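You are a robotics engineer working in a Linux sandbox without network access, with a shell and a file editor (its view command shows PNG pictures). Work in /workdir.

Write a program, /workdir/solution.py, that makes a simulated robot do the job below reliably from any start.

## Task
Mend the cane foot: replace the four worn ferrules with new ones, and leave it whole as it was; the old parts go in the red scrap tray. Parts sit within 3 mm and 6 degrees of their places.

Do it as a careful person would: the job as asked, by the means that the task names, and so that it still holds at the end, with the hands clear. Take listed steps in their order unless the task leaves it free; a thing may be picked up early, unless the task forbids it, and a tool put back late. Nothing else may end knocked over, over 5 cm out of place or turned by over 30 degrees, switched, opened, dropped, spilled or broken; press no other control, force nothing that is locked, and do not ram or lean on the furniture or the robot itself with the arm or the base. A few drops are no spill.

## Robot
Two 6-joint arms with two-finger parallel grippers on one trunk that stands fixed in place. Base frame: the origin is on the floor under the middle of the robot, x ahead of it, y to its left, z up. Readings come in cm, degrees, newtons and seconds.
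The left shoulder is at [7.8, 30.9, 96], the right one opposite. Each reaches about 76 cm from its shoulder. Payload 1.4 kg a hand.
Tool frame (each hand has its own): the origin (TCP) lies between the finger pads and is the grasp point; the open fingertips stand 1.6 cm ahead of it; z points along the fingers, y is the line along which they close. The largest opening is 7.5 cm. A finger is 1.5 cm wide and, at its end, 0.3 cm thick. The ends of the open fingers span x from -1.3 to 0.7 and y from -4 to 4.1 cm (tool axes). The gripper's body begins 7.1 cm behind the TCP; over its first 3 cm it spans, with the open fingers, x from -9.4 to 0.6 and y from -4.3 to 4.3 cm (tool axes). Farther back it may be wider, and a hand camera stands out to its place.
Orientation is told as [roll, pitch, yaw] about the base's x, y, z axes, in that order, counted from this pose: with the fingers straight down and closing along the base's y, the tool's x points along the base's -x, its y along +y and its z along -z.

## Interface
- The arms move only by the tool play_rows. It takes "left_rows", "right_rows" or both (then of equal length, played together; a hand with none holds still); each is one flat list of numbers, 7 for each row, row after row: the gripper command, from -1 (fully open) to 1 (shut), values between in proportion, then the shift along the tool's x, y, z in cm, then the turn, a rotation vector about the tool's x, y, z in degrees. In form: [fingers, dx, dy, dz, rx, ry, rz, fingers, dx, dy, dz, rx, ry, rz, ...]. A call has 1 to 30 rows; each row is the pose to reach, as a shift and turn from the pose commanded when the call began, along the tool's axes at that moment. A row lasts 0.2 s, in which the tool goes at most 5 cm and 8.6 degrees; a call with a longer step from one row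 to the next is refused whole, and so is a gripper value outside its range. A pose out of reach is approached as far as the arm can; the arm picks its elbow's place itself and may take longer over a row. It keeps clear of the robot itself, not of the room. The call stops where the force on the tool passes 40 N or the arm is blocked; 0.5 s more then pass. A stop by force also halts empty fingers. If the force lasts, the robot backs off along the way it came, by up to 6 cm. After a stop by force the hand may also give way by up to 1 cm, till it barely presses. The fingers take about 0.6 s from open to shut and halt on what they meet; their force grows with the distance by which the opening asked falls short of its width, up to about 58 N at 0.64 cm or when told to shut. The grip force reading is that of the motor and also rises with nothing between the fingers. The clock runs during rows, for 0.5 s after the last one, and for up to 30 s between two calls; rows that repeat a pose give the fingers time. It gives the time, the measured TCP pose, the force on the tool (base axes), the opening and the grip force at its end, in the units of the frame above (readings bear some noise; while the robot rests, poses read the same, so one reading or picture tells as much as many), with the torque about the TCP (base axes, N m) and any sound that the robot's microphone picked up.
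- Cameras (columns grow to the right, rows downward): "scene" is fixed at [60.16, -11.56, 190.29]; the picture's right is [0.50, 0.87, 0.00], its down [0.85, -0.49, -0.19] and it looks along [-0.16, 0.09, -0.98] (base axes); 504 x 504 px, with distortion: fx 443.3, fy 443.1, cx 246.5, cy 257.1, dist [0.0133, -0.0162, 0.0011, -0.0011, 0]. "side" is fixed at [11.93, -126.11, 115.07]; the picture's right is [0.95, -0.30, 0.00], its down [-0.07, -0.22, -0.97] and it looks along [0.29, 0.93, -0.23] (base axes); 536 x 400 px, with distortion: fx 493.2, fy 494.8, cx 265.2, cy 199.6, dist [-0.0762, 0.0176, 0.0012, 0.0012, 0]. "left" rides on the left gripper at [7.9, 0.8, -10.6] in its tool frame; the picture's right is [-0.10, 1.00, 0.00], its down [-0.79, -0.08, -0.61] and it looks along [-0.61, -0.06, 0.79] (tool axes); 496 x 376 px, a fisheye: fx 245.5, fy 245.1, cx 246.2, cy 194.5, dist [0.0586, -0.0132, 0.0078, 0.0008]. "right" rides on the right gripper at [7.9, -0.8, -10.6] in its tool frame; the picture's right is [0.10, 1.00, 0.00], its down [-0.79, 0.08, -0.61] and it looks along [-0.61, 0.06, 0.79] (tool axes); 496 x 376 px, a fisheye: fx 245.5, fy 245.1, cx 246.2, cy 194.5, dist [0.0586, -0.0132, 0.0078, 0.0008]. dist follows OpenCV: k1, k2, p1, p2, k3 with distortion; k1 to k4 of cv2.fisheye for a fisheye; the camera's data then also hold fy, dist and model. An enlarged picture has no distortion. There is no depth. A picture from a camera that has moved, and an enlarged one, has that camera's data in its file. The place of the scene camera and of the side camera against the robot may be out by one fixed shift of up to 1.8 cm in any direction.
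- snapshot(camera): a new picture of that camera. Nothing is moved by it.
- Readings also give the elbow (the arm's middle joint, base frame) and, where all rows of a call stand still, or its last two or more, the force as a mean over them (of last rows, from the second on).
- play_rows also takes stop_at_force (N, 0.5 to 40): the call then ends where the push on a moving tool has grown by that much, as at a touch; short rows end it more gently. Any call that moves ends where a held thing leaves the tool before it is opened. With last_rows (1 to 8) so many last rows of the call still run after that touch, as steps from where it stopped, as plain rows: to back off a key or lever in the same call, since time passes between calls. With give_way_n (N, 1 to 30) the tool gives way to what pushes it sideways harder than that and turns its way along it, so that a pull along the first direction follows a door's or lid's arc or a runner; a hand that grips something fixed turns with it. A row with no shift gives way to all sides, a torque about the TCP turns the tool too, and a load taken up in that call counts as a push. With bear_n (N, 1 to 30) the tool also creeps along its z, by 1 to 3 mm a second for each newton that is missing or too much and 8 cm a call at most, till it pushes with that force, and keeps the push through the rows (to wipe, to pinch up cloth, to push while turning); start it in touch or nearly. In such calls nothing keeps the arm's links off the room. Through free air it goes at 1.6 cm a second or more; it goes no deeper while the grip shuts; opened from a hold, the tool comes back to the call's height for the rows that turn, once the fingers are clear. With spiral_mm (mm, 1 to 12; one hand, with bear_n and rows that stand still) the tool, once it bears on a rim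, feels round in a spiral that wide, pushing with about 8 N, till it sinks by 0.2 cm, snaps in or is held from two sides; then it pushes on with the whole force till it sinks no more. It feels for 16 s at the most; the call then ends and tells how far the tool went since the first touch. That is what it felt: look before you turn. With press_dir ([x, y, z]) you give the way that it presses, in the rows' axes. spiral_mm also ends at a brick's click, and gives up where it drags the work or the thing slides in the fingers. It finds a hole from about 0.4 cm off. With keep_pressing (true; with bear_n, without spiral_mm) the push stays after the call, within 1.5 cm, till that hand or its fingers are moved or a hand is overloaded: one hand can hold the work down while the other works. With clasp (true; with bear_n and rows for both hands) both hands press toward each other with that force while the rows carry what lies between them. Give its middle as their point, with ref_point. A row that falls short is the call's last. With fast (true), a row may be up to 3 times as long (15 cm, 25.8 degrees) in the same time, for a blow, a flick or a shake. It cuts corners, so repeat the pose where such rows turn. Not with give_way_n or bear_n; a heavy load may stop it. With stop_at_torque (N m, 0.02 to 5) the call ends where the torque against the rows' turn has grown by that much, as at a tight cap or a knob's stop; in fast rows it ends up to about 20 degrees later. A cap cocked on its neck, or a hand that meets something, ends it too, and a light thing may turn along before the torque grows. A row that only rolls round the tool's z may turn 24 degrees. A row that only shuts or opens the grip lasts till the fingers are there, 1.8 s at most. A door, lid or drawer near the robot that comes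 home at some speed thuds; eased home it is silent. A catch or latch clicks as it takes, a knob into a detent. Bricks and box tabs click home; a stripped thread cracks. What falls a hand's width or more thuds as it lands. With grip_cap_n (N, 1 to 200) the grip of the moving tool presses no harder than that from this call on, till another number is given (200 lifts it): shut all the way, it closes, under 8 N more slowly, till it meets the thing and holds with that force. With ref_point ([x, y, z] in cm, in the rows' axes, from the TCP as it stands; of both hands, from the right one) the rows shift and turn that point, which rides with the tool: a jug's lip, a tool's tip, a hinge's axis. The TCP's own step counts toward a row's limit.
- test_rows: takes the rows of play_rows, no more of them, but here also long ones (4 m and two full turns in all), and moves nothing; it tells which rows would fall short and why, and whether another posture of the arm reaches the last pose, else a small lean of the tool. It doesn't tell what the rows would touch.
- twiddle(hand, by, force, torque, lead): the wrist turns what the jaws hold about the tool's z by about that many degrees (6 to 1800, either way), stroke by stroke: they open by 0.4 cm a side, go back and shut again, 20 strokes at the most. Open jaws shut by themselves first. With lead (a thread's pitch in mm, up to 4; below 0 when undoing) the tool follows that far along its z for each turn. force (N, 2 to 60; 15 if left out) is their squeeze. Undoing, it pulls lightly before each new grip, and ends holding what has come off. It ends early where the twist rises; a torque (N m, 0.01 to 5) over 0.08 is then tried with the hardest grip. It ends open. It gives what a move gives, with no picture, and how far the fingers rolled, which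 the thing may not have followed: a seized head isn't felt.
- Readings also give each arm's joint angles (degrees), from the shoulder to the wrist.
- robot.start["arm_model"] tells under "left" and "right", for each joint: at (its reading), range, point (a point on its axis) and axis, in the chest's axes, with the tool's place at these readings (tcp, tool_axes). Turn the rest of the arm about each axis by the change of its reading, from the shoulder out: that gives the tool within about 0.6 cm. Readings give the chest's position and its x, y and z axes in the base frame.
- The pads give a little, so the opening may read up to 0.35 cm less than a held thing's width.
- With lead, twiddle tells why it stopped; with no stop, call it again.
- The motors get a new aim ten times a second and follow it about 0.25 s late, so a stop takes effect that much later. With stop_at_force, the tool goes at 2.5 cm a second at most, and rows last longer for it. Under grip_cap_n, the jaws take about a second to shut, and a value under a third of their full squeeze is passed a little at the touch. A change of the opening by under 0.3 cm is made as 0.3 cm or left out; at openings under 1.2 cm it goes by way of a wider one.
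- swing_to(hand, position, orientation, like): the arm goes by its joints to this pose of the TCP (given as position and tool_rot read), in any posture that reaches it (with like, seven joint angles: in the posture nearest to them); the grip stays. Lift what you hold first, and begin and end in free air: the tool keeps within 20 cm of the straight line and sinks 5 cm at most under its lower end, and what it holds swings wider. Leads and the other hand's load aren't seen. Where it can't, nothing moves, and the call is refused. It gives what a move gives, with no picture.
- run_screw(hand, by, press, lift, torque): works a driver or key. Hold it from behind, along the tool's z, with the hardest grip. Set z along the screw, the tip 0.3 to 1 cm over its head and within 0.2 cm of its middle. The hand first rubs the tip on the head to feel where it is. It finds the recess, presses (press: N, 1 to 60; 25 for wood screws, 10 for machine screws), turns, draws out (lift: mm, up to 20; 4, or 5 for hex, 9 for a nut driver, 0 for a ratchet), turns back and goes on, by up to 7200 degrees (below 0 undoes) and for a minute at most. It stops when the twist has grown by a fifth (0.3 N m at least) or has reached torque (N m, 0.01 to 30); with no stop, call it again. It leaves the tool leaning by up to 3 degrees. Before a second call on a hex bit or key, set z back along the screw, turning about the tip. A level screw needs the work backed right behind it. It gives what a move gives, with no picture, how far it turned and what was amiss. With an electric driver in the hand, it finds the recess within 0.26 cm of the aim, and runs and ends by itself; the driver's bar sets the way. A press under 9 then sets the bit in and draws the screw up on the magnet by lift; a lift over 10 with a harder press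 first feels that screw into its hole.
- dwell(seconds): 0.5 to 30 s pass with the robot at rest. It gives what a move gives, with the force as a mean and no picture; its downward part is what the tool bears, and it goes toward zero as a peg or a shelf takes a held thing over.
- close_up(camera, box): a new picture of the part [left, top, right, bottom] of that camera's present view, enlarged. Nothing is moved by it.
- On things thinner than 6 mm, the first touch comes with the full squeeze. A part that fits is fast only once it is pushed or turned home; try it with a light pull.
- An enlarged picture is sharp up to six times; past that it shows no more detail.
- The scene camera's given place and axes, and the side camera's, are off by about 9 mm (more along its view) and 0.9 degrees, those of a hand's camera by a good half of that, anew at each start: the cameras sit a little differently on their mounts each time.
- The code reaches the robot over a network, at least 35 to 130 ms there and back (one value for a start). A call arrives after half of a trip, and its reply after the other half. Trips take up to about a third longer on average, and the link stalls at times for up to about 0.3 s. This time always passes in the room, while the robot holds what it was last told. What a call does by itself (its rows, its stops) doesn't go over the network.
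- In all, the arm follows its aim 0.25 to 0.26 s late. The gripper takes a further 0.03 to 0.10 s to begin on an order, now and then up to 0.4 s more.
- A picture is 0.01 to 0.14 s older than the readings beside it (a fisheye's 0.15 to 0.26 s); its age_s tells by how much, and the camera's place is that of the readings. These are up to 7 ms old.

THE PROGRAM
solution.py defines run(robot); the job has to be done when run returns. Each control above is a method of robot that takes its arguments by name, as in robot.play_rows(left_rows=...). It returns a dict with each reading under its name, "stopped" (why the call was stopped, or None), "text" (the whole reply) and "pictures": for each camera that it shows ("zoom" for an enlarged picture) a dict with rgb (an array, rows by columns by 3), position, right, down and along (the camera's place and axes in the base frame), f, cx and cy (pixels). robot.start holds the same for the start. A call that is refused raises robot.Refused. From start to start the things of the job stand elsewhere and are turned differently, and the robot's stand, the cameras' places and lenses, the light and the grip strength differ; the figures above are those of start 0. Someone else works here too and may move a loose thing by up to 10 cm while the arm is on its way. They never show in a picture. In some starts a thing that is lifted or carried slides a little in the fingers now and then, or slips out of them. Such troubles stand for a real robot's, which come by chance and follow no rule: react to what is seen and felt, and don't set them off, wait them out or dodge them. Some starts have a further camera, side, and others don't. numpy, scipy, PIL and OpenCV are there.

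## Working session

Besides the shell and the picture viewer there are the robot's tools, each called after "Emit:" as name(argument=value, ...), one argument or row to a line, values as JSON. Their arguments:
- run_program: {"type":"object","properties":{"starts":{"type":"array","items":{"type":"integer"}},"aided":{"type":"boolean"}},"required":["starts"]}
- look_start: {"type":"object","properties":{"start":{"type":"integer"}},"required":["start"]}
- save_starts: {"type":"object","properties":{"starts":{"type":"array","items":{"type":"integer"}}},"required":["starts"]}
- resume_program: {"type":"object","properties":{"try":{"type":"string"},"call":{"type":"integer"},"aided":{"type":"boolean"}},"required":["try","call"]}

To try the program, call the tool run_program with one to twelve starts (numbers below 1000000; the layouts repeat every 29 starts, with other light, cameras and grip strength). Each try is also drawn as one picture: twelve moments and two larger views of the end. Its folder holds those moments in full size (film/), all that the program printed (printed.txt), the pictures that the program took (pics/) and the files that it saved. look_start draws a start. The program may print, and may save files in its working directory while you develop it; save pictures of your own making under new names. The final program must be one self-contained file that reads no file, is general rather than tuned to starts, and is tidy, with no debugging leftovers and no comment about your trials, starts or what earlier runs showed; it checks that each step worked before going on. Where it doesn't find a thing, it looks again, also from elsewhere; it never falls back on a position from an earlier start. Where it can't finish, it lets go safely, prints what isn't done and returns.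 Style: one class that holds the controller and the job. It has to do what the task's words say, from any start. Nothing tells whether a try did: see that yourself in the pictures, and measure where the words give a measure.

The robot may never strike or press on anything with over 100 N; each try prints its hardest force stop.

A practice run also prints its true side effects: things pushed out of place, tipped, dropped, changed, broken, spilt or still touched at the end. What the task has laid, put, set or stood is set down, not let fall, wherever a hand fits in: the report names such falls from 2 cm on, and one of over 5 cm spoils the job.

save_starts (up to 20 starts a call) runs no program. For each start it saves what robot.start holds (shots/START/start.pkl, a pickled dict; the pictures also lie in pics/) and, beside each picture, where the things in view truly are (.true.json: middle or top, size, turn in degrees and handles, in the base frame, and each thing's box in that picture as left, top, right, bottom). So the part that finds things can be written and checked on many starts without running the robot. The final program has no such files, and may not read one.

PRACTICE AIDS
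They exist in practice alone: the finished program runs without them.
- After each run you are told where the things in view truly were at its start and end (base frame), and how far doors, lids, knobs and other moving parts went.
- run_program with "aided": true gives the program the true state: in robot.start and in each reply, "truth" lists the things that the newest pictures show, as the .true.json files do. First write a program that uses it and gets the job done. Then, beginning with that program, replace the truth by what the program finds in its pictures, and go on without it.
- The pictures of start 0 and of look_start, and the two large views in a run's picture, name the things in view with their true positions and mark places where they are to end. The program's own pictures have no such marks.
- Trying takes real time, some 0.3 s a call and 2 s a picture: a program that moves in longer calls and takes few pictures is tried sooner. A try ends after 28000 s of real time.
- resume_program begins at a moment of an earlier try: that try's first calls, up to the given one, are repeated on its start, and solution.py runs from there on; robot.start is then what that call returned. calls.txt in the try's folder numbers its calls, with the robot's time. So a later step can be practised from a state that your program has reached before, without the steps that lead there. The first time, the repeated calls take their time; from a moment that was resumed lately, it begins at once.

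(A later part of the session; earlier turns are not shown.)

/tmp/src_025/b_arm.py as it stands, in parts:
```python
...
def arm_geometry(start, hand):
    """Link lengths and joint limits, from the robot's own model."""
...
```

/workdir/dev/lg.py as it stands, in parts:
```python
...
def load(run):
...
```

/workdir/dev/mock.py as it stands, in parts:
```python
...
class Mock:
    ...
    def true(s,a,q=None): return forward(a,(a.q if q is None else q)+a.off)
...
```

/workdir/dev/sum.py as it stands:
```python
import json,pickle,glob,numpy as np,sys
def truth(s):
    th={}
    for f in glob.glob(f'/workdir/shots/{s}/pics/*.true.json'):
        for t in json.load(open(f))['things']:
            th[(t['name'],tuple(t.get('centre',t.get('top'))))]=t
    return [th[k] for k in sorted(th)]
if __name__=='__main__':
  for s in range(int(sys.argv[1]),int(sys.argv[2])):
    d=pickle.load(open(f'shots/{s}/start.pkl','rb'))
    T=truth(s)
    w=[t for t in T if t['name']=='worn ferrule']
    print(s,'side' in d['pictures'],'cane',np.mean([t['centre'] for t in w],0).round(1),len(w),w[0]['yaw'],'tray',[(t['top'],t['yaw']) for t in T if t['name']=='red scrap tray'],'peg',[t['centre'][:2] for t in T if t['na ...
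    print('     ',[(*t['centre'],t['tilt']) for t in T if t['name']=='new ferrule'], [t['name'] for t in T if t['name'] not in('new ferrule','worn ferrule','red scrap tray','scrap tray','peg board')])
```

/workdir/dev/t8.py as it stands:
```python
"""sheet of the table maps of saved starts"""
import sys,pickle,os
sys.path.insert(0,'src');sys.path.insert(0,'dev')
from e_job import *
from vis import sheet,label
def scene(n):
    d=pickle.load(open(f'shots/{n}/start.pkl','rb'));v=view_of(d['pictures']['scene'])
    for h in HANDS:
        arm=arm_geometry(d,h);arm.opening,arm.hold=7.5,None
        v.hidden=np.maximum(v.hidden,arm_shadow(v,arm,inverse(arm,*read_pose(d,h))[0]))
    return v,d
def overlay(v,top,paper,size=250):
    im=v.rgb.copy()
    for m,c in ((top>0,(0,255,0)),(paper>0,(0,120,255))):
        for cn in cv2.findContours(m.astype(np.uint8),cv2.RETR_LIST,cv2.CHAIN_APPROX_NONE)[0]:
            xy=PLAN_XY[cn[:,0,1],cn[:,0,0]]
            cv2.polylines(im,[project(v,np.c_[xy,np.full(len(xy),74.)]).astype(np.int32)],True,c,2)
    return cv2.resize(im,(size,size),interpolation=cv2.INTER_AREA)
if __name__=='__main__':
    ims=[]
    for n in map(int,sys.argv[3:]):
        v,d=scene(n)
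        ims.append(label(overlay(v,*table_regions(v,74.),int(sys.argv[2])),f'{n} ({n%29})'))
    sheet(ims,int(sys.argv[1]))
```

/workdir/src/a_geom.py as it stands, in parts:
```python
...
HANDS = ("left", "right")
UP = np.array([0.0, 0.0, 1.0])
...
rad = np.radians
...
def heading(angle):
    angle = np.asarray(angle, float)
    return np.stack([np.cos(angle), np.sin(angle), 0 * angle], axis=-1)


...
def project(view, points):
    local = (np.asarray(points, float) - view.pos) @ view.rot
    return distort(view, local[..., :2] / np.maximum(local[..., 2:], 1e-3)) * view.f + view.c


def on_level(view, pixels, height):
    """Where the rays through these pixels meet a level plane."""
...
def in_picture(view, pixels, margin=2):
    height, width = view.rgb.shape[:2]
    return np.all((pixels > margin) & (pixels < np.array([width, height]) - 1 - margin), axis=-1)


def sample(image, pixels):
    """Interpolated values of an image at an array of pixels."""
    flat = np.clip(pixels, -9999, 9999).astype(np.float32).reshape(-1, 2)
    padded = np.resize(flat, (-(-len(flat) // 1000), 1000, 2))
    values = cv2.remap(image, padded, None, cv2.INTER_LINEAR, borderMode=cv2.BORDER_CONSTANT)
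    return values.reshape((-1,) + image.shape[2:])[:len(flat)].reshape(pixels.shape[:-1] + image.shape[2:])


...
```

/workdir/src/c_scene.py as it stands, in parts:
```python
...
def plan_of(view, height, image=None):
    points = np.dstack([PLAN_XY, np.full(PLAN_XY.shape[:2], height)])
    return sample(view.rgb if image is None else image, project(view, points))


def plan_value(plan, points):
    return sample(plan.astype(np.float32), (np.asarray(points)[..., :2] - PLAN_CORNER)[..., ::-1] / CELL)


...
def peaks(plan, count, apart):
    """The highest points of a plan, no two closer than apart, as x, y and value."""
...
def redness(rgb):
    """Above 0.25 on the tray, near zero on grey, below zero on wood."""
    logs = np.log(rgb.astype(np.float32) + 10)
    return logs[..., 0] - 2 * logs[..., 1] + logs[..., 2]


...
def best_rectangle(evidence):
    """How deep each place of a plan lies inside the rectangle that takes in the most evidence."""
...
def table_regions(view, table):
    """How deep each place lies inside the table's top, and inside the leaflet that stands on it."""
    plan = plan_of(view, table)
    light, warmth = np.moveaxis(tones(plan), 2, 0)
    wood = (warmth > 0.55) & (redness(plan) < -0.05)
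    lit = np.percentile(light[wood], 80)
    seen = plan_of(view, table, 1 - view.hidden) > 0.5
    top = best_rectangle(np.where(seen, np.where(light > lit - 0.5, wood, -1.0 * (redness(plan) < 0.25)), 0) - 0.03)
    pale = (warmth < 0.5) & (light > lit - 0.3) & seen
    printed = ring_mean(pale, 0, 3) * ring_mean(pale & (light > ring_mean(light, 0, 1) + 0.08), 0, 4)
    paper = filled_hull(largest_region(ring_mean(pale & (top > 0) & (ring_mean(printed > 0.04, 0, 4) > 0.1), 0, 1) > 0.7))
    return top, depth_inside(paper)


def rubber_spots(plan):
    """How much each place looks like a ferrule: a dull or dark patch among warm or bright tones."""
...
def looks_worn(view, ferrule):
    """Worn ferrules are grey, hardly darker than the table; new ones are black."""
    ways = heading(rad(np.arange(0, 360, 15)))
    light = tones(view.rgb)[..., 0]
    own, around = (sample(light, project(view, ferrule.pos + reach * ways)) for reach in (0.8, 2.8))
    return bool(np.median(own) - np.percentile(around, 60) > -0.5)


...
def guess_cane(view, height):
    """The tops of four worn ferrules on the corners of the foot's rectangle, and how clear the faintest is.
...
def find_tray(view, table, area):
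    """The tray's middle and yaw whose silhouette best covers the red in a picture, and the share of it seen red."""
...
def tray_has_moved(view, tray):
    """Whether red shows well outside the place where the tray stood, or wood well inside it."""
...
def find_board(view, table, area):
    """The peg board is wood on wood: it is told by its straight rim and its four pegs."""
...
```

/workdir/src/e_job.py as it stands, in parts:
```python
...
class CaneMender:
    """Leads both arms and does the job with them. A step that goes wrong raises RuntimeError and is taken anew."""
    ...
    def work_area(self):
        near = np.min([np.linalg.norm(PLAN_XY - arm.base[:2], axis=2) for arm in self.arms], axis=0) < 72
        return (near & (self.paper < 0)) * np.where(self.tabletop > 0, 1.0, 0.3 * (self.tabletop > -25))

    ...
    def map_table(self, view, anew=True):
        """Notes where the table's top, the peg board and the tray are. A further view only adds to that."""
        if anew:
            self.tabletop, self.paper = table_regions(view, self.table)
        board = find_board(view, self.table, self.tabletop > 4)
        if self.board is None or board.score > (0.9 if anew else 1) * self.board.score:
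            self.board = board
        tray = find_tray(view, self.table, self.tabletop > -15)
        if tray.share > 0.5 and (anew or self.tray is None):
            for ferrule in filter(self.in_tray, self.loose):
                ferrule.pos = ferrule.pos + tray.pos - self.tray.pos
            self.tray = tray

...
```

View /workdir/dev/m1.png

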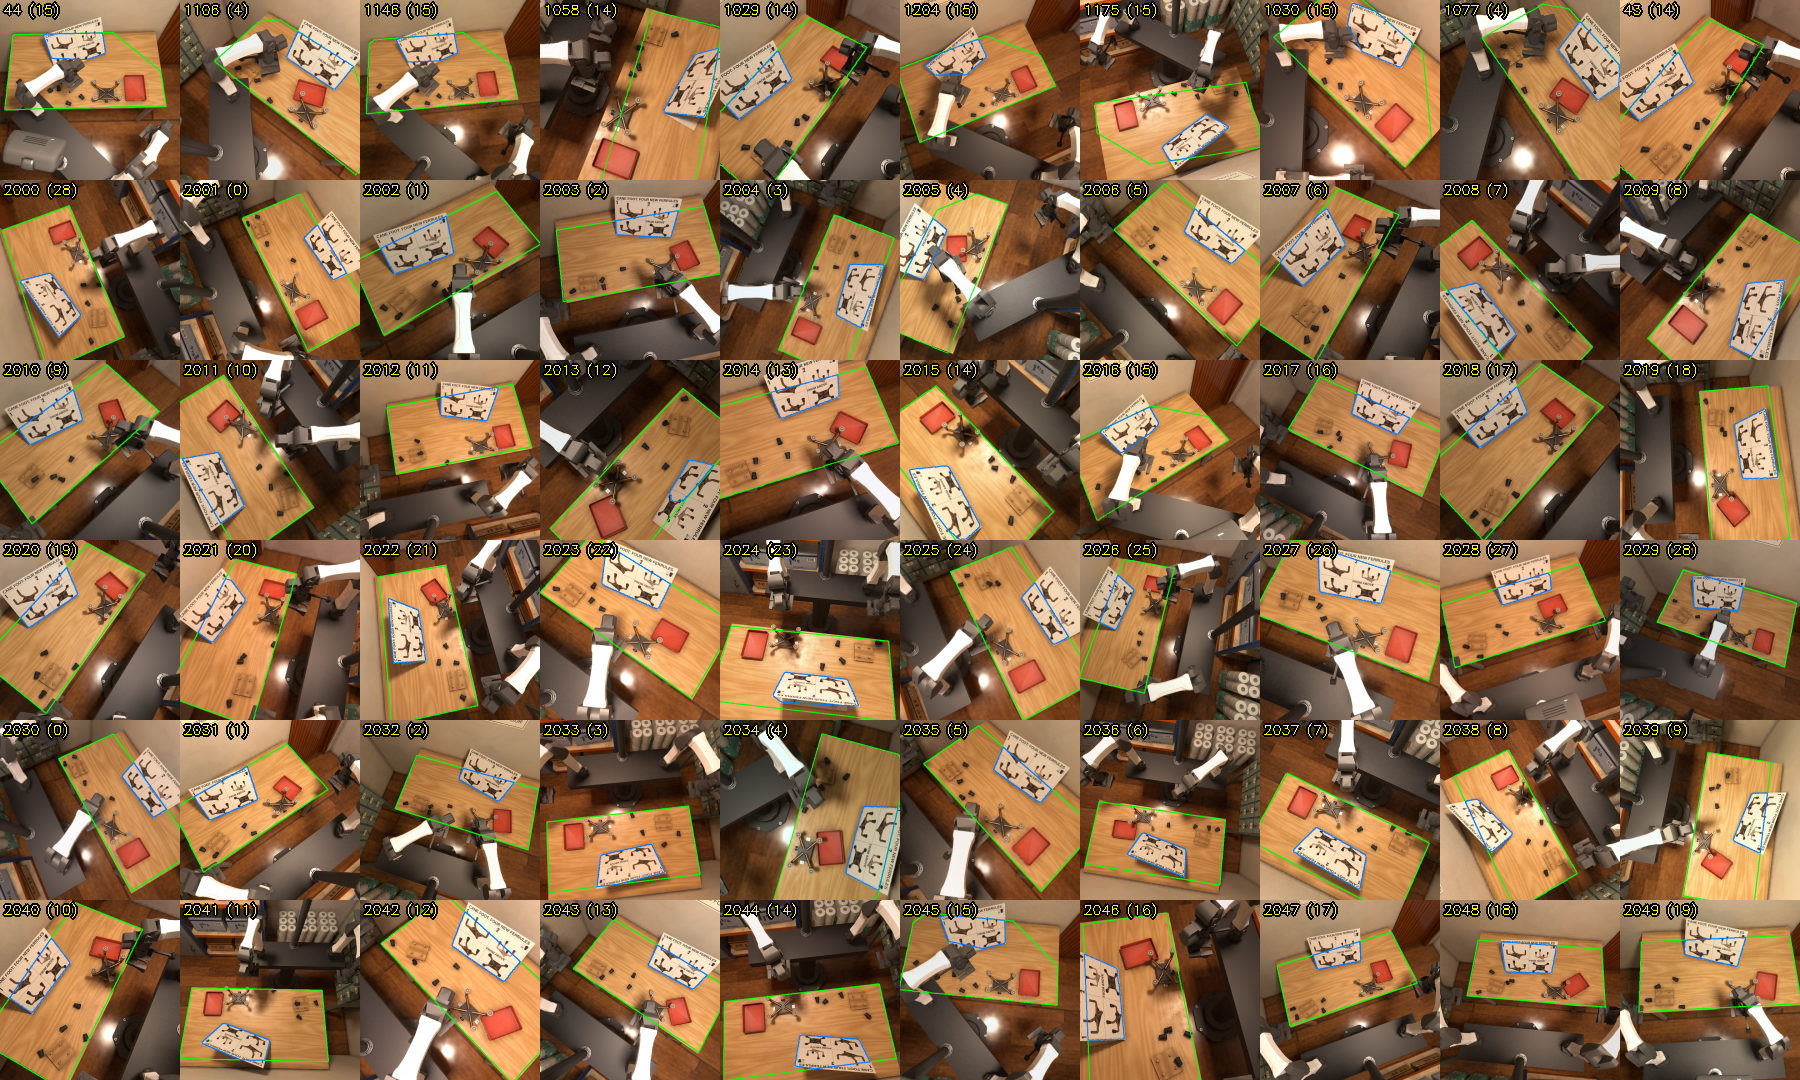

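```bash
cd /workdir && ls dev; python - <<'EOF'
import sys;sys.path.insert(0,'dev')
from sum import truth
for t in truth(2013):
    if t['name'] in('cane leaflet','peg board','red scrap tray'): print(t)
import json
print([ (t['name'],t.get('box')) for t in json.load(open('shots/2013/pics/000_scene.true.json'))['things']])
print([t for t in truth(44) if t['name']=='cane leaflet'])
EOF
```

```text
a1.py
a2.py
a3.py
a4.py
a5.py
a6.py
a7.py
b1.py
b2.py
b3.py
base0.py
bl.py
build.py
c1.py
c2.py
c3.py
cam0.py
dbg.py
e1.py
e2.py
e3.py
fz.py
gr.py
griptest.py
jt.py
k1.py
k2.py
kin.py
lg.py
m1.png
m2.png
m3.png
mkexp.py
mkjob.py
mock.py
mont.py
pn.py
po.py
r1.py
s1.py
s2.py
s3.py
s4.py
s5.py
s6.py
sl.py
solution_010.py
sp.py
sum.py
t1.py
t2.py
t3.py
t4.py
t5.py
t6.py
t7.py
t8.py
tr.sh
vis.py
{'name': 'peg board', 'centre': [53.5, 29.1, 75.3], 'size': [12.5, 12.5, 2.6], 'yaw': -59.0, 'tilt': 0, 'foot_top_z': [74.0, 76.6], 'box': [170, 188, 235, 254]}
{'name': 'red scrap tray', 'top': [57.9, -40.0, 74.4], 'size': [14.0, 19.0], 'yaw': -114.0}
[('new ferrule', [284, 231, 306, 252]), ('new ferrule', [340, 287, 363, 309]), ('new ferrule', [342, 167, 358, 186]), ('new ferrule', [393, 99, 414, 116]), ('worn ferrule', [210, 277, 227, 293]), ('worn ferrule', [256, 319, 274, 336]), ('worn ferrule', [148, 342, 166, 359]), ('worn ferrule', [195, 386, 212, 405]), ('red scrap tray', None), ('peg board', [358, 151, 422, 215]), ('scrap tray', [136, 376, 242, 502])]
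[{'name': 'cane leaflet', 'centre': [61.2, 51.7, 87.3], 'size': [42.0, 19.3, 26.5], 'yaw': -25.0, 'tilt': 0, 'foot_top_z': [74.0, 100.5], 'box': [285, 109, 518, 353]}]
```

```bash
cd /workdir && cat > dev/t9.py <<'EOF'
"""scores the scene detectors on all saved starts"""
import sys,os,pickle
sys.path.insert(0,'src');sys.path.insert(0,'dev')
from t8 import *
from sum import truth
np.set_printoptions(suppress=True,precision=2,linewidth=200)
ALL=sorted(map(int,os.listdir('shots')))
LAY={}
for n in ALL:
    for t in truth(n): LAY.setdefault(n%29,{})[t['name'],tuple(t.get('centre',t.get('top')))]=t
def things(n,name): return [t for (k,_),t in LAY[n%29].items() if k==name]
def vis(v,p):
    px=project(v,np.array(p,float));return in_picture(v,px,6)&(sample(v.hidden,np.atleast_2d(px))<.5)
def check(n,what):
    v,d=scene(n);out=[]
    W=things(n,'worn ferrule');legs=np.array([t['centre'] for t in W]);c=legs.mean(0);yaw=rad(W[0]['yaw']+90)
    top,paper=table_regions(v,74.)
    if 't' in what:
        e=plan_value(top,c+np.outer([0,25,50],heading(yaw+np.pi/2)))-10.5
        if e.max()>2.5 or e.min()<-3: out.append(f'edge {e}')
        for L in things(n,'cane leaflet')[:1]:
            y=rad(L['yaw']);p=np.array(L['centre'])+np.outer([-15,0,15],heading(y))+6*heading(y-np.pi/2);p[:,2]=74
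            ok=(p[:,0]<92)&vis(v,p);dp=plan_value(paper,p)
            if (dp[ok]<0).any(): out.append(f'paper {dp} {ok}')
        N=np.array([t['centre'] for t in things(n,'new ferrule')])
        if plan_value(paper,N).max()>-2: out.append(f'paper on ferrule {plan_value(paper,N)}')
    if 'c' in what and vis(v,legs+2*UP).all():
        tops,cl=guess_cane(v,86.4);e=np.linalg.norm((tops[:,None]-legs)[...,:2],axis=2).min(0).max()
        if e>4 or abs(tops[0,2]-86.4)>6: out.append(f'cane {e:.1f} z {tops[0,2]:.1f} clear {cl:.2f}')
    T=things(n,'red scrap tray')[0];tray=Record(pos=np.r_[T['top'][:2],74.],yaw=rad(T['yaw']+90))
    if 'y' in what and vis(v,tray.pos+7*heading(np.arange(6))).all():
        r=find_tray(v,74.,top>-15);e=np.linalg.norm(r.pos-tray.pos) if r.share else 99
        dy=np.degrees((r.yaw-tray.yaw+np.pi/2)%np.pi-np.pi/2) if r.share else 0
        if e>4 or abs(dy)>6 or r.share<.6: out.append(f'tray {e:.1f} yaw {dy:.0f} share {r.share:.2f}')
        elif tray_has_moved(v,r): out.append('tray moved')
    if 'b' in what:
        for B in things(n,'peg board')[:1]:
            if vis(v,B['centre']+6*heading(np.arange(6))).all():
                r=find_board(v,74.,top>4);e=np.linalg.norm(r.pos[:2]-B['centre'][:2])
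                if e>4: out.append(f'board {e:.1f} score {r.score:.3f}')
    if 'f' in what:
        j=CaneMender.__new__(CaneMender);j.tabletop,j.paper,j.arms=top,paper,[arm_geometry(d,h) for h in HANDS]
        sp=rubber_spots(plan_of(v,75.5))*np.sqrt(j.work_area())*(plan_of(v,75.5,v.hidden)<.5)
        pk=peaks(sp,24,2.5)
        for t in things(n,'new ferrule'):
            if vis(v,t['centre']+3*heading(np.arange(6))).all():
                dd=np.linalg.norm(pk[:,:2]-t['centre'][:2],axis=1);k=dd.argmin()
                if dd[k]>4 or pk[k,2]<.3: out.append(f'spot {t["centre"]} d {dd[k]:.1f} rank {k} s {pk[k,2]:.2f}')
                elif looks_worn(v,Record(pos=np.r_[pk[k,:2],75.5])): out.append(f'looks worn {t["centre"]}')
    if out: print(n,f'({n%29})','; '.join(out),flush=True)
if __name__=='__main__':
    import multiprocessing as mp
    cv2.setNumThreads(1)
    with mp.Pool(2) as P: P.starmap(check,[(n,sys.argv[1]) for n in (list(map(int,sys.argv[2:])) or ALL)],4)
EOF
time OMP_NUM_THREADS=1 python dev/t9.py tcybf
```

```text
4 (4) spot [28.9, 29.8, 75.4] d 0.9 rank 12 s 0.25
0 (0) spot [41.2, 43.3, 75.4] d 1.8 rank 22 s 0.11; spot [47.9, 19.8, 75.4] d 1.2 rank 10 s 0.19; spot [51.4, 45.6, 75.4] d 3.3 rank 4 s 0.28
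5 (5) spot [49.2, 17.6, 75.4] d 0.4 rank 10 s 0.21; spot [61.1, 38.4, 75.4] d 0.4 rank 15 s 0.12
6 (6) spot [51.8, 0.0, 75.4] d 1.6 rank 19 s 0.14
7 (7) spot [60.0, 16.1, 75.4] d 1.1 rank 13 s 0.21
3 (3) spot [41.2, 3.0, 75.4] d 1.1 rank 15 s 0.19; spot [56.1, 9.9, 75.4] d 1.3 rank 14 s 0.19; spot [59.6, 38.6, 75.4] d 1.8 rank 22 s 0.17
10 (10) spot [54.9, 11.9, 75.4] d 1.2 rank 8 s 0.27
11 (11) spot [45.8, 19.5, 75.4] d 1.2 rank 23 s 0.17
15 (15) edge [ -1.52  -1.96 -19.75]; board 92.7 score 0.050
20 (20) edge [-4. -4. -4.]; spot [39.9, -1.5, 75.4] d 2.8 rank 13 s 0.23
16 (16) spot [41.2, 18.4, 75.4] d 0.8 rank 10 s 0.29; spot [51.2, 14.6, 75.4] d 0.1 rank 15 s 0.22; spot [54.5, 17.8, 75.4] d 0.5 rank 16 s 0.21
21 (21) spot [42.8, 30.0, 75.4] d 1.0 rank 22 s 0.19
17 (17) edge [-4. -4. -4.]; spot [51.1, 18.7, 75.4] d 3.2 rank 15 s 0.26; spot [52.8, 45.1, 75.4] d 2.9 rank 14 s 0.28
22 (22) spot [46.8, 42.8, 75.4] d 1.3 rank 12 s 0.29
18 (18) spot [61.9, 33.2, 75.4] d 1.6 rank 18 s 0.19
23 (23) spot [63.0, 4.0, 75.4] d 1.4 rank 10 s 0.25
24 (24) spot [48.4, 41.1, 75.4] d 1.4 rank 16 s 0.20
28 (28) board 4.1 score 0.080
29 (0) spot [41.2, 43.3, 75.4] d 2.5 rank 11 s 0.29
26 (26) spot [56.3, 24.0, 75.4] d 1.2 rank 9 s 0.25
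30 (1) spot [51.6, 19.8, 75.4] d 1.3 rank 14 s 0.26
27 (27) edge [-3.56 -3.12 -2.68]; spot [40.4, 31.7, 75.4] d 3.3 rank 19 s 0.15
32 (3) spot [56.1, 9.9, 75.4] d 0.9 rank 7 s 0.23
36 (7) edge [-1.43 -2.31 -3.18]; tray 4.1 yaw -1 share 0.95; spot [40.2, 34.6, 75.4] d 1.0 rank 15 s 0.19
33 (4) spot [8.9, 57.0, 76.0] d 2.5 rank 17 s 0.14; spot [23.6, 62.5, 75.4] d 2.0 rank 7 s 0.20
38 (9) spot [52.1, 22.3, 75.4] d 2.5 rank 17 s 0.20; spot [58.5, 32.3, 76.6] d 2.6 rank 18 s 0.19
35 (6) tray 4.0 yaw 0 share 0.97; spot [49.0, 36.2, 75.4] d 2.8 rank 16 s 0.21
46 (17) spot [42.8, 20.9, 75.4] d 0.6 rank 10 s 0.29; spot [44.8, 43.2, 75.4] d 0.5 rank 14 s 0.21
43 (14) edge [-4.71 -1.66  1.39]
52 (23) edge [-3.36 -2.93 -2.49]; spot [41.9, 42.7, 75.4] d 2.5 rank 19 s 0.22; spot [45.7, 13.7, 75.4] d 1.2 rank 16 s 0.23
49 (20) spot [55.0, 42.5, 75.4] d 0.7 rank 16 s 0.18; spot [57.1, 12.8, 75.4] d 1.5 rank 22 s 0.14; spot [57.6, 16.7, 75.4] d 2.4 rank 22 s 0.14
54 (25) spot [44.5, 29.1, 75.4] d 1.2 rank 13 s 0.27
1000 (14) spot [44.3, 20.2, 75.4] d 1.8 rank 11 s 0.22; spot [45.8, 2.0, 75.4] d 1.7 rank 19 s 0.14
1001 (15) edge [ -1.42  -1.86 -24.09]; spot [13.0, 64.7, 75.4] d 3.7 rank 8 s 0.22
1004 (18) spot [55.3, 14.6, 75.4] d 2.3 rank 12 s 0.26
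1019 (4) spot [23.6, 62.5, 75.4] d 0.8 rank 9 s 0.28
1029 (14) edge [-3.5  -2.19 -0.88]
1030 (15) edge [-3.89 -4.32 -4.76]; spot [36.7, 22.4, 75.4] d 3.6 rank 14 s 0.22
1058 (14) edge [-11.23  -9.92  -8.62]; board 5.1 score 0.097; spot [44.3, 20.2, 75.4] d 3.9 rank 15 s 0.17; spot [61.6, 36.4, 75.4] d 4.6 rank 12 s 0.20
1059 (15) paper [-0.23  3.92  4.04] [ True  True  True]
1062 (18) spot [53.1, 18.0, 76.0] d 1.8 rank 16 s 0.23; spot [55.3, 14.6, 75.4] d 0.3 rank 19 s 0.19
1117 (15) edge [-2.45 -2.88 -3.32]; spot [36.7, 22.4, 75.4] d 1.1 rank 19 s 0.17
1146 (15) spot [36.7, 22.4, 75.4] d 1.1 rank 18 s 0.17
1175 (15) edge [-10.54 -14.02 -17.5 ]; paper [-1.1  -0.99 -0.85] [ True  True  True]; cane 4.8 z 85.1 clear 0.20; tray 5.1 yaw -1 share 0.98; spot [13.0, 64.7, 75.4] d 5.4 rank 0 s 0.74; spot [36.7, 22.4, 75.4] d 5.9 rank 3 s 0.44
1106 (4) edge [-2.63 -3.51 -4.38]
2000 (28) spot [48.4, -22.3, 75.4] d 0.5 rank 13 s 0.21
2004 (3) edge [-3.45 -3.02 -2.58]; spot [59.6, 38.6, 75.4] d 0.7 rank 14 s 0.20; spot [66.9, 26.0, 75.4] d 2.3 rank 13 s 0.27; spot [67.1, 26.1, 75.4] d 2.1 rank 13 s 0.27
2005 (4) board 4.0 score 0.064; spot [23.6, 62.5, 75.4] d 1.2 rank 14 s 0.19
2001 (0) spot [51.4, 45.6, 75.4] d 1.1 rank 15 s 0.22
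2008 (7) spot [41.9, 22.7, 75.4] d 1.0 rank 18 s 0.15; spot [53.0, 1.6, 75.4] d 1.5 rank 21 s 0.13; spot [60.0, 16.1, 75.4] d 1.8 rank 13 s 0.22
2013 (12) spot [44.4, 44.6, 75.4] d 0.8 rank 16 s 0.20
2010 (9) spot [47.3, 19.7, 75.4] d 1.0 rank 21 s 0.13
2014 (13) spot [45.4, 25.7, 75.4] d 0.9 rank 12 s 0.17; spot [53.8, 22.7, 75.4] d 0.9 rank 22 s 0.11; spot [61.4, 5.5, 75.4] d 0.9 rank 6 s 0.23
2011 (10) spot [41.3, 26.4, 75.4] d 0.6 rank 21 s 0.15; spot [54.9, 11.9, 75.4] d 1.8 rank 11 s 0.29
2015 (14) edge [-2.89 -3.33 -3.77]; spot [45.8, 2.0, 75.4] d 3.2 rank 10 s 0.27; spot [61.6, 36.4, 75.4] d 0.7 rank 13 s 0.20
2016 (15) spot [26.6, 25.9, 75.4] d 0.4 rank 16 s 0.19; spot [36.7, 22.4, 75.4] d 0.5 rank 14 s 0.20
2020 (19) spot [41.1, 20.4, 75.4] d 2.3 rank 18 s 0.20; spot [47.3, 44.2, 75.4] d 2.5 rank 14 s 0.24; spot [57.2, 38.0, 75.4] d 1.2 rank 19 s 0.20
2017 (16) spot [48.6, 31.1, 76.6] d 2.1 rank 18 s 0.12; spot [54.5, 17.8, 75.4] d 1.8 rank 12 s 0.16
2018 (17) spot [44.8, 43.2, 75.4] d 1.2 rank 13 s 0.26
2022 (21) spot [48.1, 16.2, 75.4] d 0.2 rank 14 s 0.22
2023 (22) spot [46.8, 42.8, 75.4] d 1.9 rank 10 s 0.29
2024 (23) spot [57.4, 17.1, 75.4] d 0.7 rank 8 s 0.26
2028 (27) edge [-2.6  -3.03 -3.47]; spot [50.3, 39.6, 76.0] d 3.5 rank 17 s 0.17
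2025 (24) spot [40.7, 35.7, 75.4] d 1.2 rank 13 s 0.20; spot [60.5, 26.6, 76.6] d 1.9 rank 18 s 0.15; spot [66.8, 24.6, 75.4] d 1.5 rank 19 s 0.14
2026 (25) edge [-3.49 -3.05 -2.61]
2030 (0) spot [47.9, 19.8, 75.4] d 1.4 rank 11 s 0.28
2036 (6) spot [49.0, 36.2, 75.4] d 1.3 rank 16 s 0.17
2033 (3) spot [59.6, 38.6, 75.4] d 2.5 rank 19 s 0.15; spot [66.9, 26.0, 75.4] d 1.0 rank 18 s 0.16; spot [67.1, 26.1, 75.4] d 1.1 rank 18 s 0.16
2037 (7) spot [40.2, 34.6, 75.4] d 1.3 rank 23 s 0.13; spot [41.9, 22.7, 75.4] d 0.7 rank 12 s 0.25; spot [53.0, 1.6, 75.4] d 0.6 rank 15 s 0.19
2035 (5) board 4.4 score 0.096; spot [61.1, 38.4, 75.4] d 1.9 rank 21 s 0.18
2039 (9) spot [52.1, 22.3, 75.4] d 1.7 rank 15 s 0.14
2045 (15) edge [-2.37 -2.81 -3.25]; spot [26.6, 25.9, 75.4] d 1.8 rank 11 s 0.21; spot [36.7, 22.4, 75.4] d 1.6 rank 14 s 0.19
2043 (13) spot [45.4, 25.7, 75.4] d 0.7 rank 10 s 0.23; spot [61.4, 5.5, 75.4] d 0.9 rank 6 s 0.28
2047 (17) spot [42.8, 20.9, 75.4] d 0.5 rank 14 s 0.21; spot [44.8, 43.2, 75.4] d 0.2 rank 20 s 0.17
2052 (22) spot [63.0, 24.1, 75.4] d 0.8 rank 9 s 0.23
2050 (20) edge [-4. -4. -4.]; spot [55.0, 42.5, 75.4] d 2.5 rank 19 s 0.19
2053 (23) spot [41.9, 42.7, 75.4] d 1.1 rank 10 s 0.21
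2054 (24) spot [66.8, 24.6, 75.4] d 1.6 rank 15 s 0.19
2056 (26) spot [46.4, 11.3, 75.4] d 0.6 rank 10 s 0.24; spot [52.9, 17.4, 75.4] d 1.0 rank 16 s 0.16
2055 (25) board 5.7 score 0.082; spot [43.3, 48.8, 75.4] d 5.2 rank 2 s 0.71; spot [44.5, 29.1, 75.4] d 5.1 rank 0 s 0.74; spot [52.7, 17.9, 75.4] d 3.3 rank 13 s 0.26; spot [53.5, 9.3, 75.4] d 4.5 rank 1 s 0.73
2060 (1) spot [51.6, 19.8, 75.4] d 0.5 rank 17 s 0.21
2061 (2) spot [54.9, 5.7, 75.4] d 2.2 rank 11 s 0.18
2059 (0) spot [47.9, 19.8, 75.4] d 1.2 rank 8 s 0.27
2063 (4) edge [-2.48 -5.09 -7.7 ]
2064 (5) spot [49.2, 17.6, 75.4] d 1.8 rank 22 s 0.18; spot [61.1, 38.4, 75.4] d 2.2 rank 13 s 0.21
2065 (6) spot [51.8, 0.0, 75.4] d 1.5 rank 10 s 0.25
2068 (9) spot [52.1, 22.3, 75.4] d 2.3 rank 11 s 0.24
2067 (8) spot [44.2, 2.9, 75.4] d 1.7 rank 6 s 0.25; spot [49.3, 19.0, 75.4] d 1.0 rank 9 s 0.22; spot [59.8, 38.5, 75.4] d 2.5 rank 5 s 0.26; spot [60.9, 11.4, 75.4] d 1.2 rank 8 s 0.24
2072 (13) spot [53.8, 22.7, 75.4] d 2.9 rank 10 s 0.20
2071 (12) spot [46.1, 23.8, 76.0] d 1.6 rank 12 s 0.27
2073 (14) spot [47.8, 7.5, 75.4] d 2.9 rank 12 s 0.20; spot [61.6, 36.4, 75.4] d 1.0 rank 10 s 0.27
2076 (17) spot [42.8, 20.9, 75.4] d 0.5 rank 8 s 0.20; spot [44.8, 43.2, 75.4] d 0.7 rank 7 s 0.23
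2074 (15) cane 4.8 z 89.6 clear 0.20; tray 4.9 yaw -0 share 0.99; spot [13.0, 64.7, 75.4] d 5.4 rank 21 s 0.19; spot [26.6, 25.9, 75.4] d 3.1 rank 18 s 0.20; spot [36.7, 22.4, 75.4] d 5.0 rank 10 s 0.32
2075 (16) spot [48.6, 31.1, 76.6] d 0.5 rank 10 s 0.24; spot [51.2, 14.6, 75.4] d 1.6 rank 11 s 0.23
2078 (19) spot [41.1, 20.4, 75.4] d 1.9 rank 12 s 0.27; spot [47.3, 44.2, 75.4] d 1.7 rank 14 s 0.21
real	1m6.076s
user	2m1.655s
sys	0m5.811s
```

```bash
cd /workdir && python - <<'EOF'
s=open('dev/t9.py').read()
s=s.replace("    v,d=scene(n);out=[]\n","""    v,d=scene(n);out=[]
    import json
    B=[t for t in json.load(open(f'shots/{n}/pics/000_scene.true.json'))['things'] if 'ferrule' in t['name']]
    v.pos=v.pos+np.median([t['centre']-on_level(v,np.reshape(t['box'],(2,2)).mean(0)-.5,t['centre'][2]) for t in B],axis=0)
""")
s=s.replace("k=dd.argmin()\n","k=np.argmax(dd<2.6) if dd.min()<2.6 else dd.argmin()\n").replace("dd[k]>4 or pk","dd[k]>2.6 or pk")
open('dev/t9.py','w').write(s)
EOF
time OMP_NUM_THREADS=1 python dev/t9.py tcybf
```

```text
33 (4) edge [-1.08 -2.39 -3.7 ]
1001 (15) edge [ -0.35   0.08 -24.03]; spot [13.0, 64.7, 75.4] d 30.2 rank 4 s 0.31
1058 (14) edge [-7.12 -4.94 -2.76]
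1106 (4) edge [-1.06 -2.37 -3.67]
2005 (4) board 5.4 score 0.064
2015 (14) spot [45.8, 2.0, 75.4] d 0.2 rank 11 s 0.28multiprocessing.pool.RemoteTraceback: 
"""
Traceback (most recent call last):
  File "/workdir/dev/t9.py", line 18, in check
    v.pos=v.pos+np.median([t['centre']-on_level(v,np.reshape(t['box'],(2,2)).mean(0)-.5,t['centre'][2]) for t in B],axis=0)
                                                             ~^^^^^^^
KeyError: 'box'
"""

The above exception was the direct cause of the following exception:

Traceback (most recent call last):
  File "/workdir/dev/t9.py", line 57, in <module>
    with mp.Pool(2) as P: P.starmap(check,[(n,sys.argv[1]) for n in (list(map(int,sys.argv[2:])) or ALL)],4)
                          ~~~~~~~~~^^^^^^^^^^^^^^^^^^^^^^^^^^^^^^^^^^^^^^^^^^^^^^^^^^^^^^^^^^^^^^^^^^^^^^^^^
KeyError: 'box'

real	0m57.655s
user	1m45.783s
sys	0m5.401s
```

```bash
cd /workdir && sed -i "s/if 'ferrule' in t\['name'\]\]/if 'ferrule' in t['name'] and 'box' in t]/" dev/t9.py && time OMP_NUM_THREADS=1 python dev/t9.py tcybf
```

```text
15 (15) edge [ -0.11  -0.54 -18.77]
33 (4) edge [-1.08 -2.39 -3.7 ]
1001 (15) edge [ -0.35   0.08 -24.03]; spot [13.0, 64.7, 75.4] d 30.2 rank 4 s 0.31
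1030 (15) paper [-2.49  3.52  3.51] [ True  True  True]
1058 (14) edge [-7.12 -4.94 -2.76]
1106 (4) edge [-1.06 -2.37 -3.67]
1175 (15) edge [ -5.33  -8.81 -12.29]; board 6.0 score 0.070; spot [26.6, 25.9, 75.4] d 0.6 rank 5 s 0.29
2005 (4) board 5.4 score 0.064
2015 (14) spot [45.8, 2.0, 75.4] d 0.2 rank 11 s 0.28
real	1m9.134s
user	2m6.445s
sys	0m6.196s
```

```bash
cd /workdir && python - <<'EOF'
def sub(path, old, new, count=1):
    s = open(path).read()
    assert s.count(old) == count, (path, old, s.count(old))
    open(path, 'w').write(s.replace(old, new))
p='src/c_scene.py'
sub(p, '''    top = best_rectangle(np.where(seen, np.where(light > lit - 0.5, wood, -1.0 * (redness(plan) < 0.25)), 0) - 0.03)
''', '''    evidence = np.where(light > lit - 0.5, wood | (light > lit), -1.0 * (redness(plan) < 0.25))
    top = best_rectangle(evidence * seen - 0.03)
''')
p='src/e_job.py'
sub(p, '''        if anew:
            self.tabletop, self.paper = table_regions(view, self.table)
''', '''        regions = table_regions(view, self.table)
        self.tabletop, self.paper = regions if anew else np.maximum(regions, (self.tabletop, self.paper))
''')
EOF
time OMP_NUM_THREADS=1 python dev/t9.py tbf; python dev/t8.py 4 440 15 1001 1058 1175 2013 1030 2034 1106
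```

```text
15 (15) edge [ -0.38  -0.82 -13.71]
1001 (15) edge [ -0.9   -0.9  -22.88]; spot [13.0, 64.7, 75.4] d 2.3 rank 6 s 0.23
1030 (15) paper [-2.49  3.52  3.51] [ True  True  True]
2005 (4) board 5.4 score 0.064
2015 (14) spot [45.8, 2.0, 75.4] d 0.2 rank 11 s 0.28
real	0m58.301s
user	1m49.675s
sys	0m3.166s
```

View /workdir/dev/m1.png

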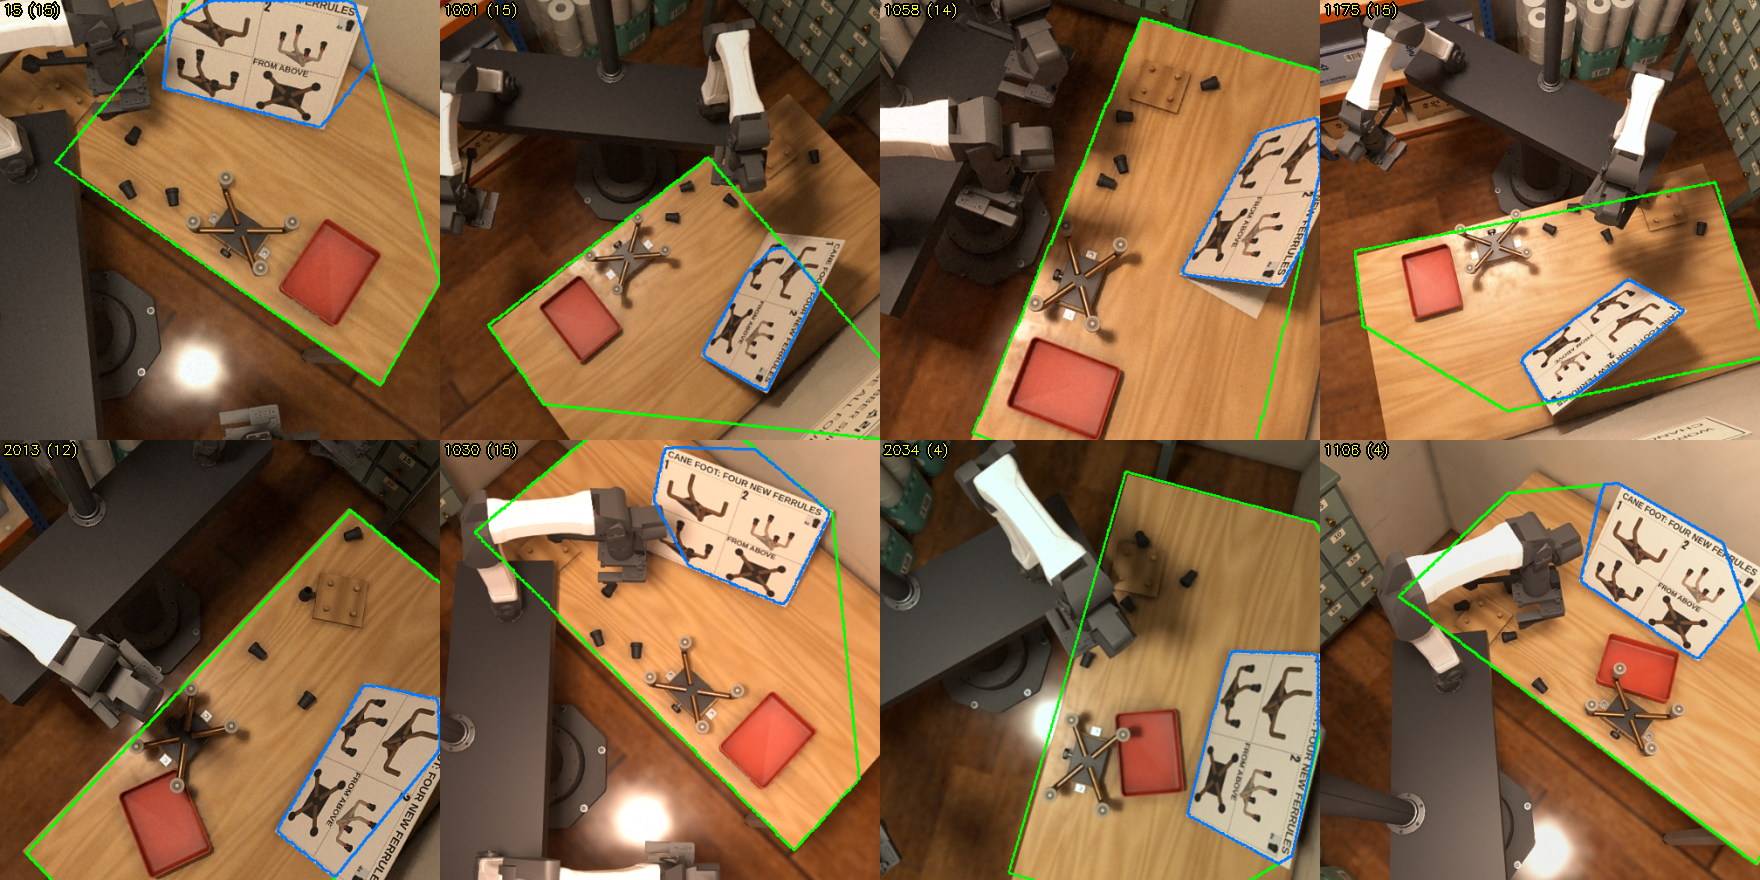

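```bash
cd /workdir && python - <<'EOF'
def sub(path, old, new, count=1):
    s = open(path).read()
    assert s.count(old) == count, (path, old, s.count(old))
    open(path, 'w').write(s.replace(old, new))
p='src/c_scene.py'
sub(p, '''    evidence = np.where(light > lit - 0.5, wood | (light > lit), -1.0 * (redness(plan) < 0.25))
    top = best_rectangle(evidence * seen - 0.03)
''', '''    evidence = np.clip((light - lit + 0.55) / 0.4, -1, 1)
    evidence = np.where(wood | (evidence < 0), evidence, 0.4 * (light > lit))
    top = best_rectangle(evidence * seen * (redness(plan) < 0.25) - 0.02)
''')
EOF
time OMP_NUM_THREADS=1 python dev/t9.py t; sed -n '/^scrap #71/,/^fetch #86/p' runs/026_start57/trace.txt | cut -c1-200 | head -30; sed -n '/^survey #226/,$p' runs/026_start57/trace.txt | cut -c1-250 | head -30
```

```text
15 (15) edge [  0.45  -0.43 -13.83]
33 (4) edge [-0.83 -2.13 -3.44]
1030 (15) paper [-2.49  3.52  3.51] [ True  True  True]
scrap #71 t119
    72 t125 r at [ 50.03 -72.26  84.03] t 47 az -1 miss [ 0.01 -0.09  0.43] F [-0.3, 1.0, 3.1] w 3.07
      tray moved False
    74 t127 r at [ 50.42 -72.59  79.22] t 49 az -1 miss [ 0.4  -0.42  1.82] F [-6.4, 6.5, 6.9] w 3.07 touch
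Trouble: something holds the right arm back
recover #77 t131
    79 t134 r at [ 50.31 -71.95  88.2 ] t 50 az -1 miss [ 0.11  0.08 -0.5 ] F [1.0, -0.5, -3.1] w 4.18 touch
survey #79 t134
    80 t137 r at [ 21.16 -45.23 102.78] t 18 az -45 miss [-0.15  0.09  0.21] F [1.1, -3.2, 3.4] w 4.18
      tray#81 namespace(pos=array([ 50.56, -70.97,  74.11]), yaw=np.float64(-0.0026542925952801203), share=0.8670634920634921)
      loose#82 0.94 at [59.06 18.07 75.38] d [ 0.06 -0.6  -0.23] axis [-0.15  0.98  0.12]
      loose#83 0.93 at [51.21 -8.08 75.24] d [-0.13  0.25 -0.36] axis [ 0.34 -0.93  0.15]
      loose#84 0.95 at [ 37.63 -18.02  75.14] d [ 0.3  -0.35 -0.47] axis [-0.81  0.58  0.13]
      loose#85 0.94 at [ 49.29 -22.75  75.35] d [ 0.29 -0.08 -0.26] axis [-0.92  0.37  0.15]
      loose#86 0.93 at [ 54.18 -72.06  75.4 ] d [-0.16 -0.4  -0.21] axis [-0.03  0.    1.  ]
      loose#86 0.96 at [ 47.69 -71.94  75.39] d [ 0.02 -0.27 -0.22] axis [-0.03  0.01  1.  ]
      loose#86 0.94 at [ 52.63 -66.5   75.53] d [ 0.3  -0.16 -0.07] axis [0.17 0.56 0.81]
      loose#86 0.99 at [ 47.29 -66.27  75.43] d [-0.04 -0.6  -0.17] axis [-0.03  0.01  1.  ]
   loose [([59.0, 18.0, 75.6], 'new'), ([51.1, -8.1, 75.6], 'new'), ([37.5, -18.0, 75.6], 'new'), ([49.2, -22.8, 75.6], 'new'), ([53.9, -71.8, 76.1], 'worn'), ([47.4, -71.7, 76.1], 'worn'), ([52.2, -6
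fetch #86 t137 [ 49.19 -22.76  75.58] [ 38.15 -39.98  84.51]
survey #226 t462
    227 t465 r at [ 21.28 -45.15 103.  ] t 19 az -45 miss [-0.03  0.17  0.43] F [3.6, -1.6, 2.7] w 4.96
      tray#228 namespace(pos=array([ 50.33, -70.72,  74.11]), yaw=np.float64(3.1670152692169244), share=0.8664047151277013)
      loose#229 0.93 at [ 54.17 -72.06  75.41] d [-0.16 -0.39 -0.2 ] axis [-0.03  0.    1.  ]
      loose#229 0.95 at [ 47.68 -71.94  75.4 ] d [ 0.02 -0.27 -0.21] axis [-0.03  0.01  1.  ]
      loose#229 0.94 at [ 52.61 -66.48  75.58] d [ 0.28 -0.15 -0.03] axis [0.17 0.55 0.81]
      loose#229 0.99 at [ 47.29 -66.27  75.44] d [-0.04 -0.6  -0.17] axis [-0.03  0.01  1.  ]
   loose [([53.9, -71.8, 76.1], 'worn'), ([47.4, -71.7, 76.1], 'worn'), ([52.2, -66.2, 76.4], 'worn'), ([47.0, -66.1, 76.1], 'worn')] tray [ 50.33 -70.72  74.11] board [47.67  5.   74.11]
Not done: 0 new ferrules are not fitted, 1 worn ones not scrapped.
END calls 229 t 465 cpu 53 wall 1292
real	0m11.581s
user	0m20.464s
sys	0m1.802s
```

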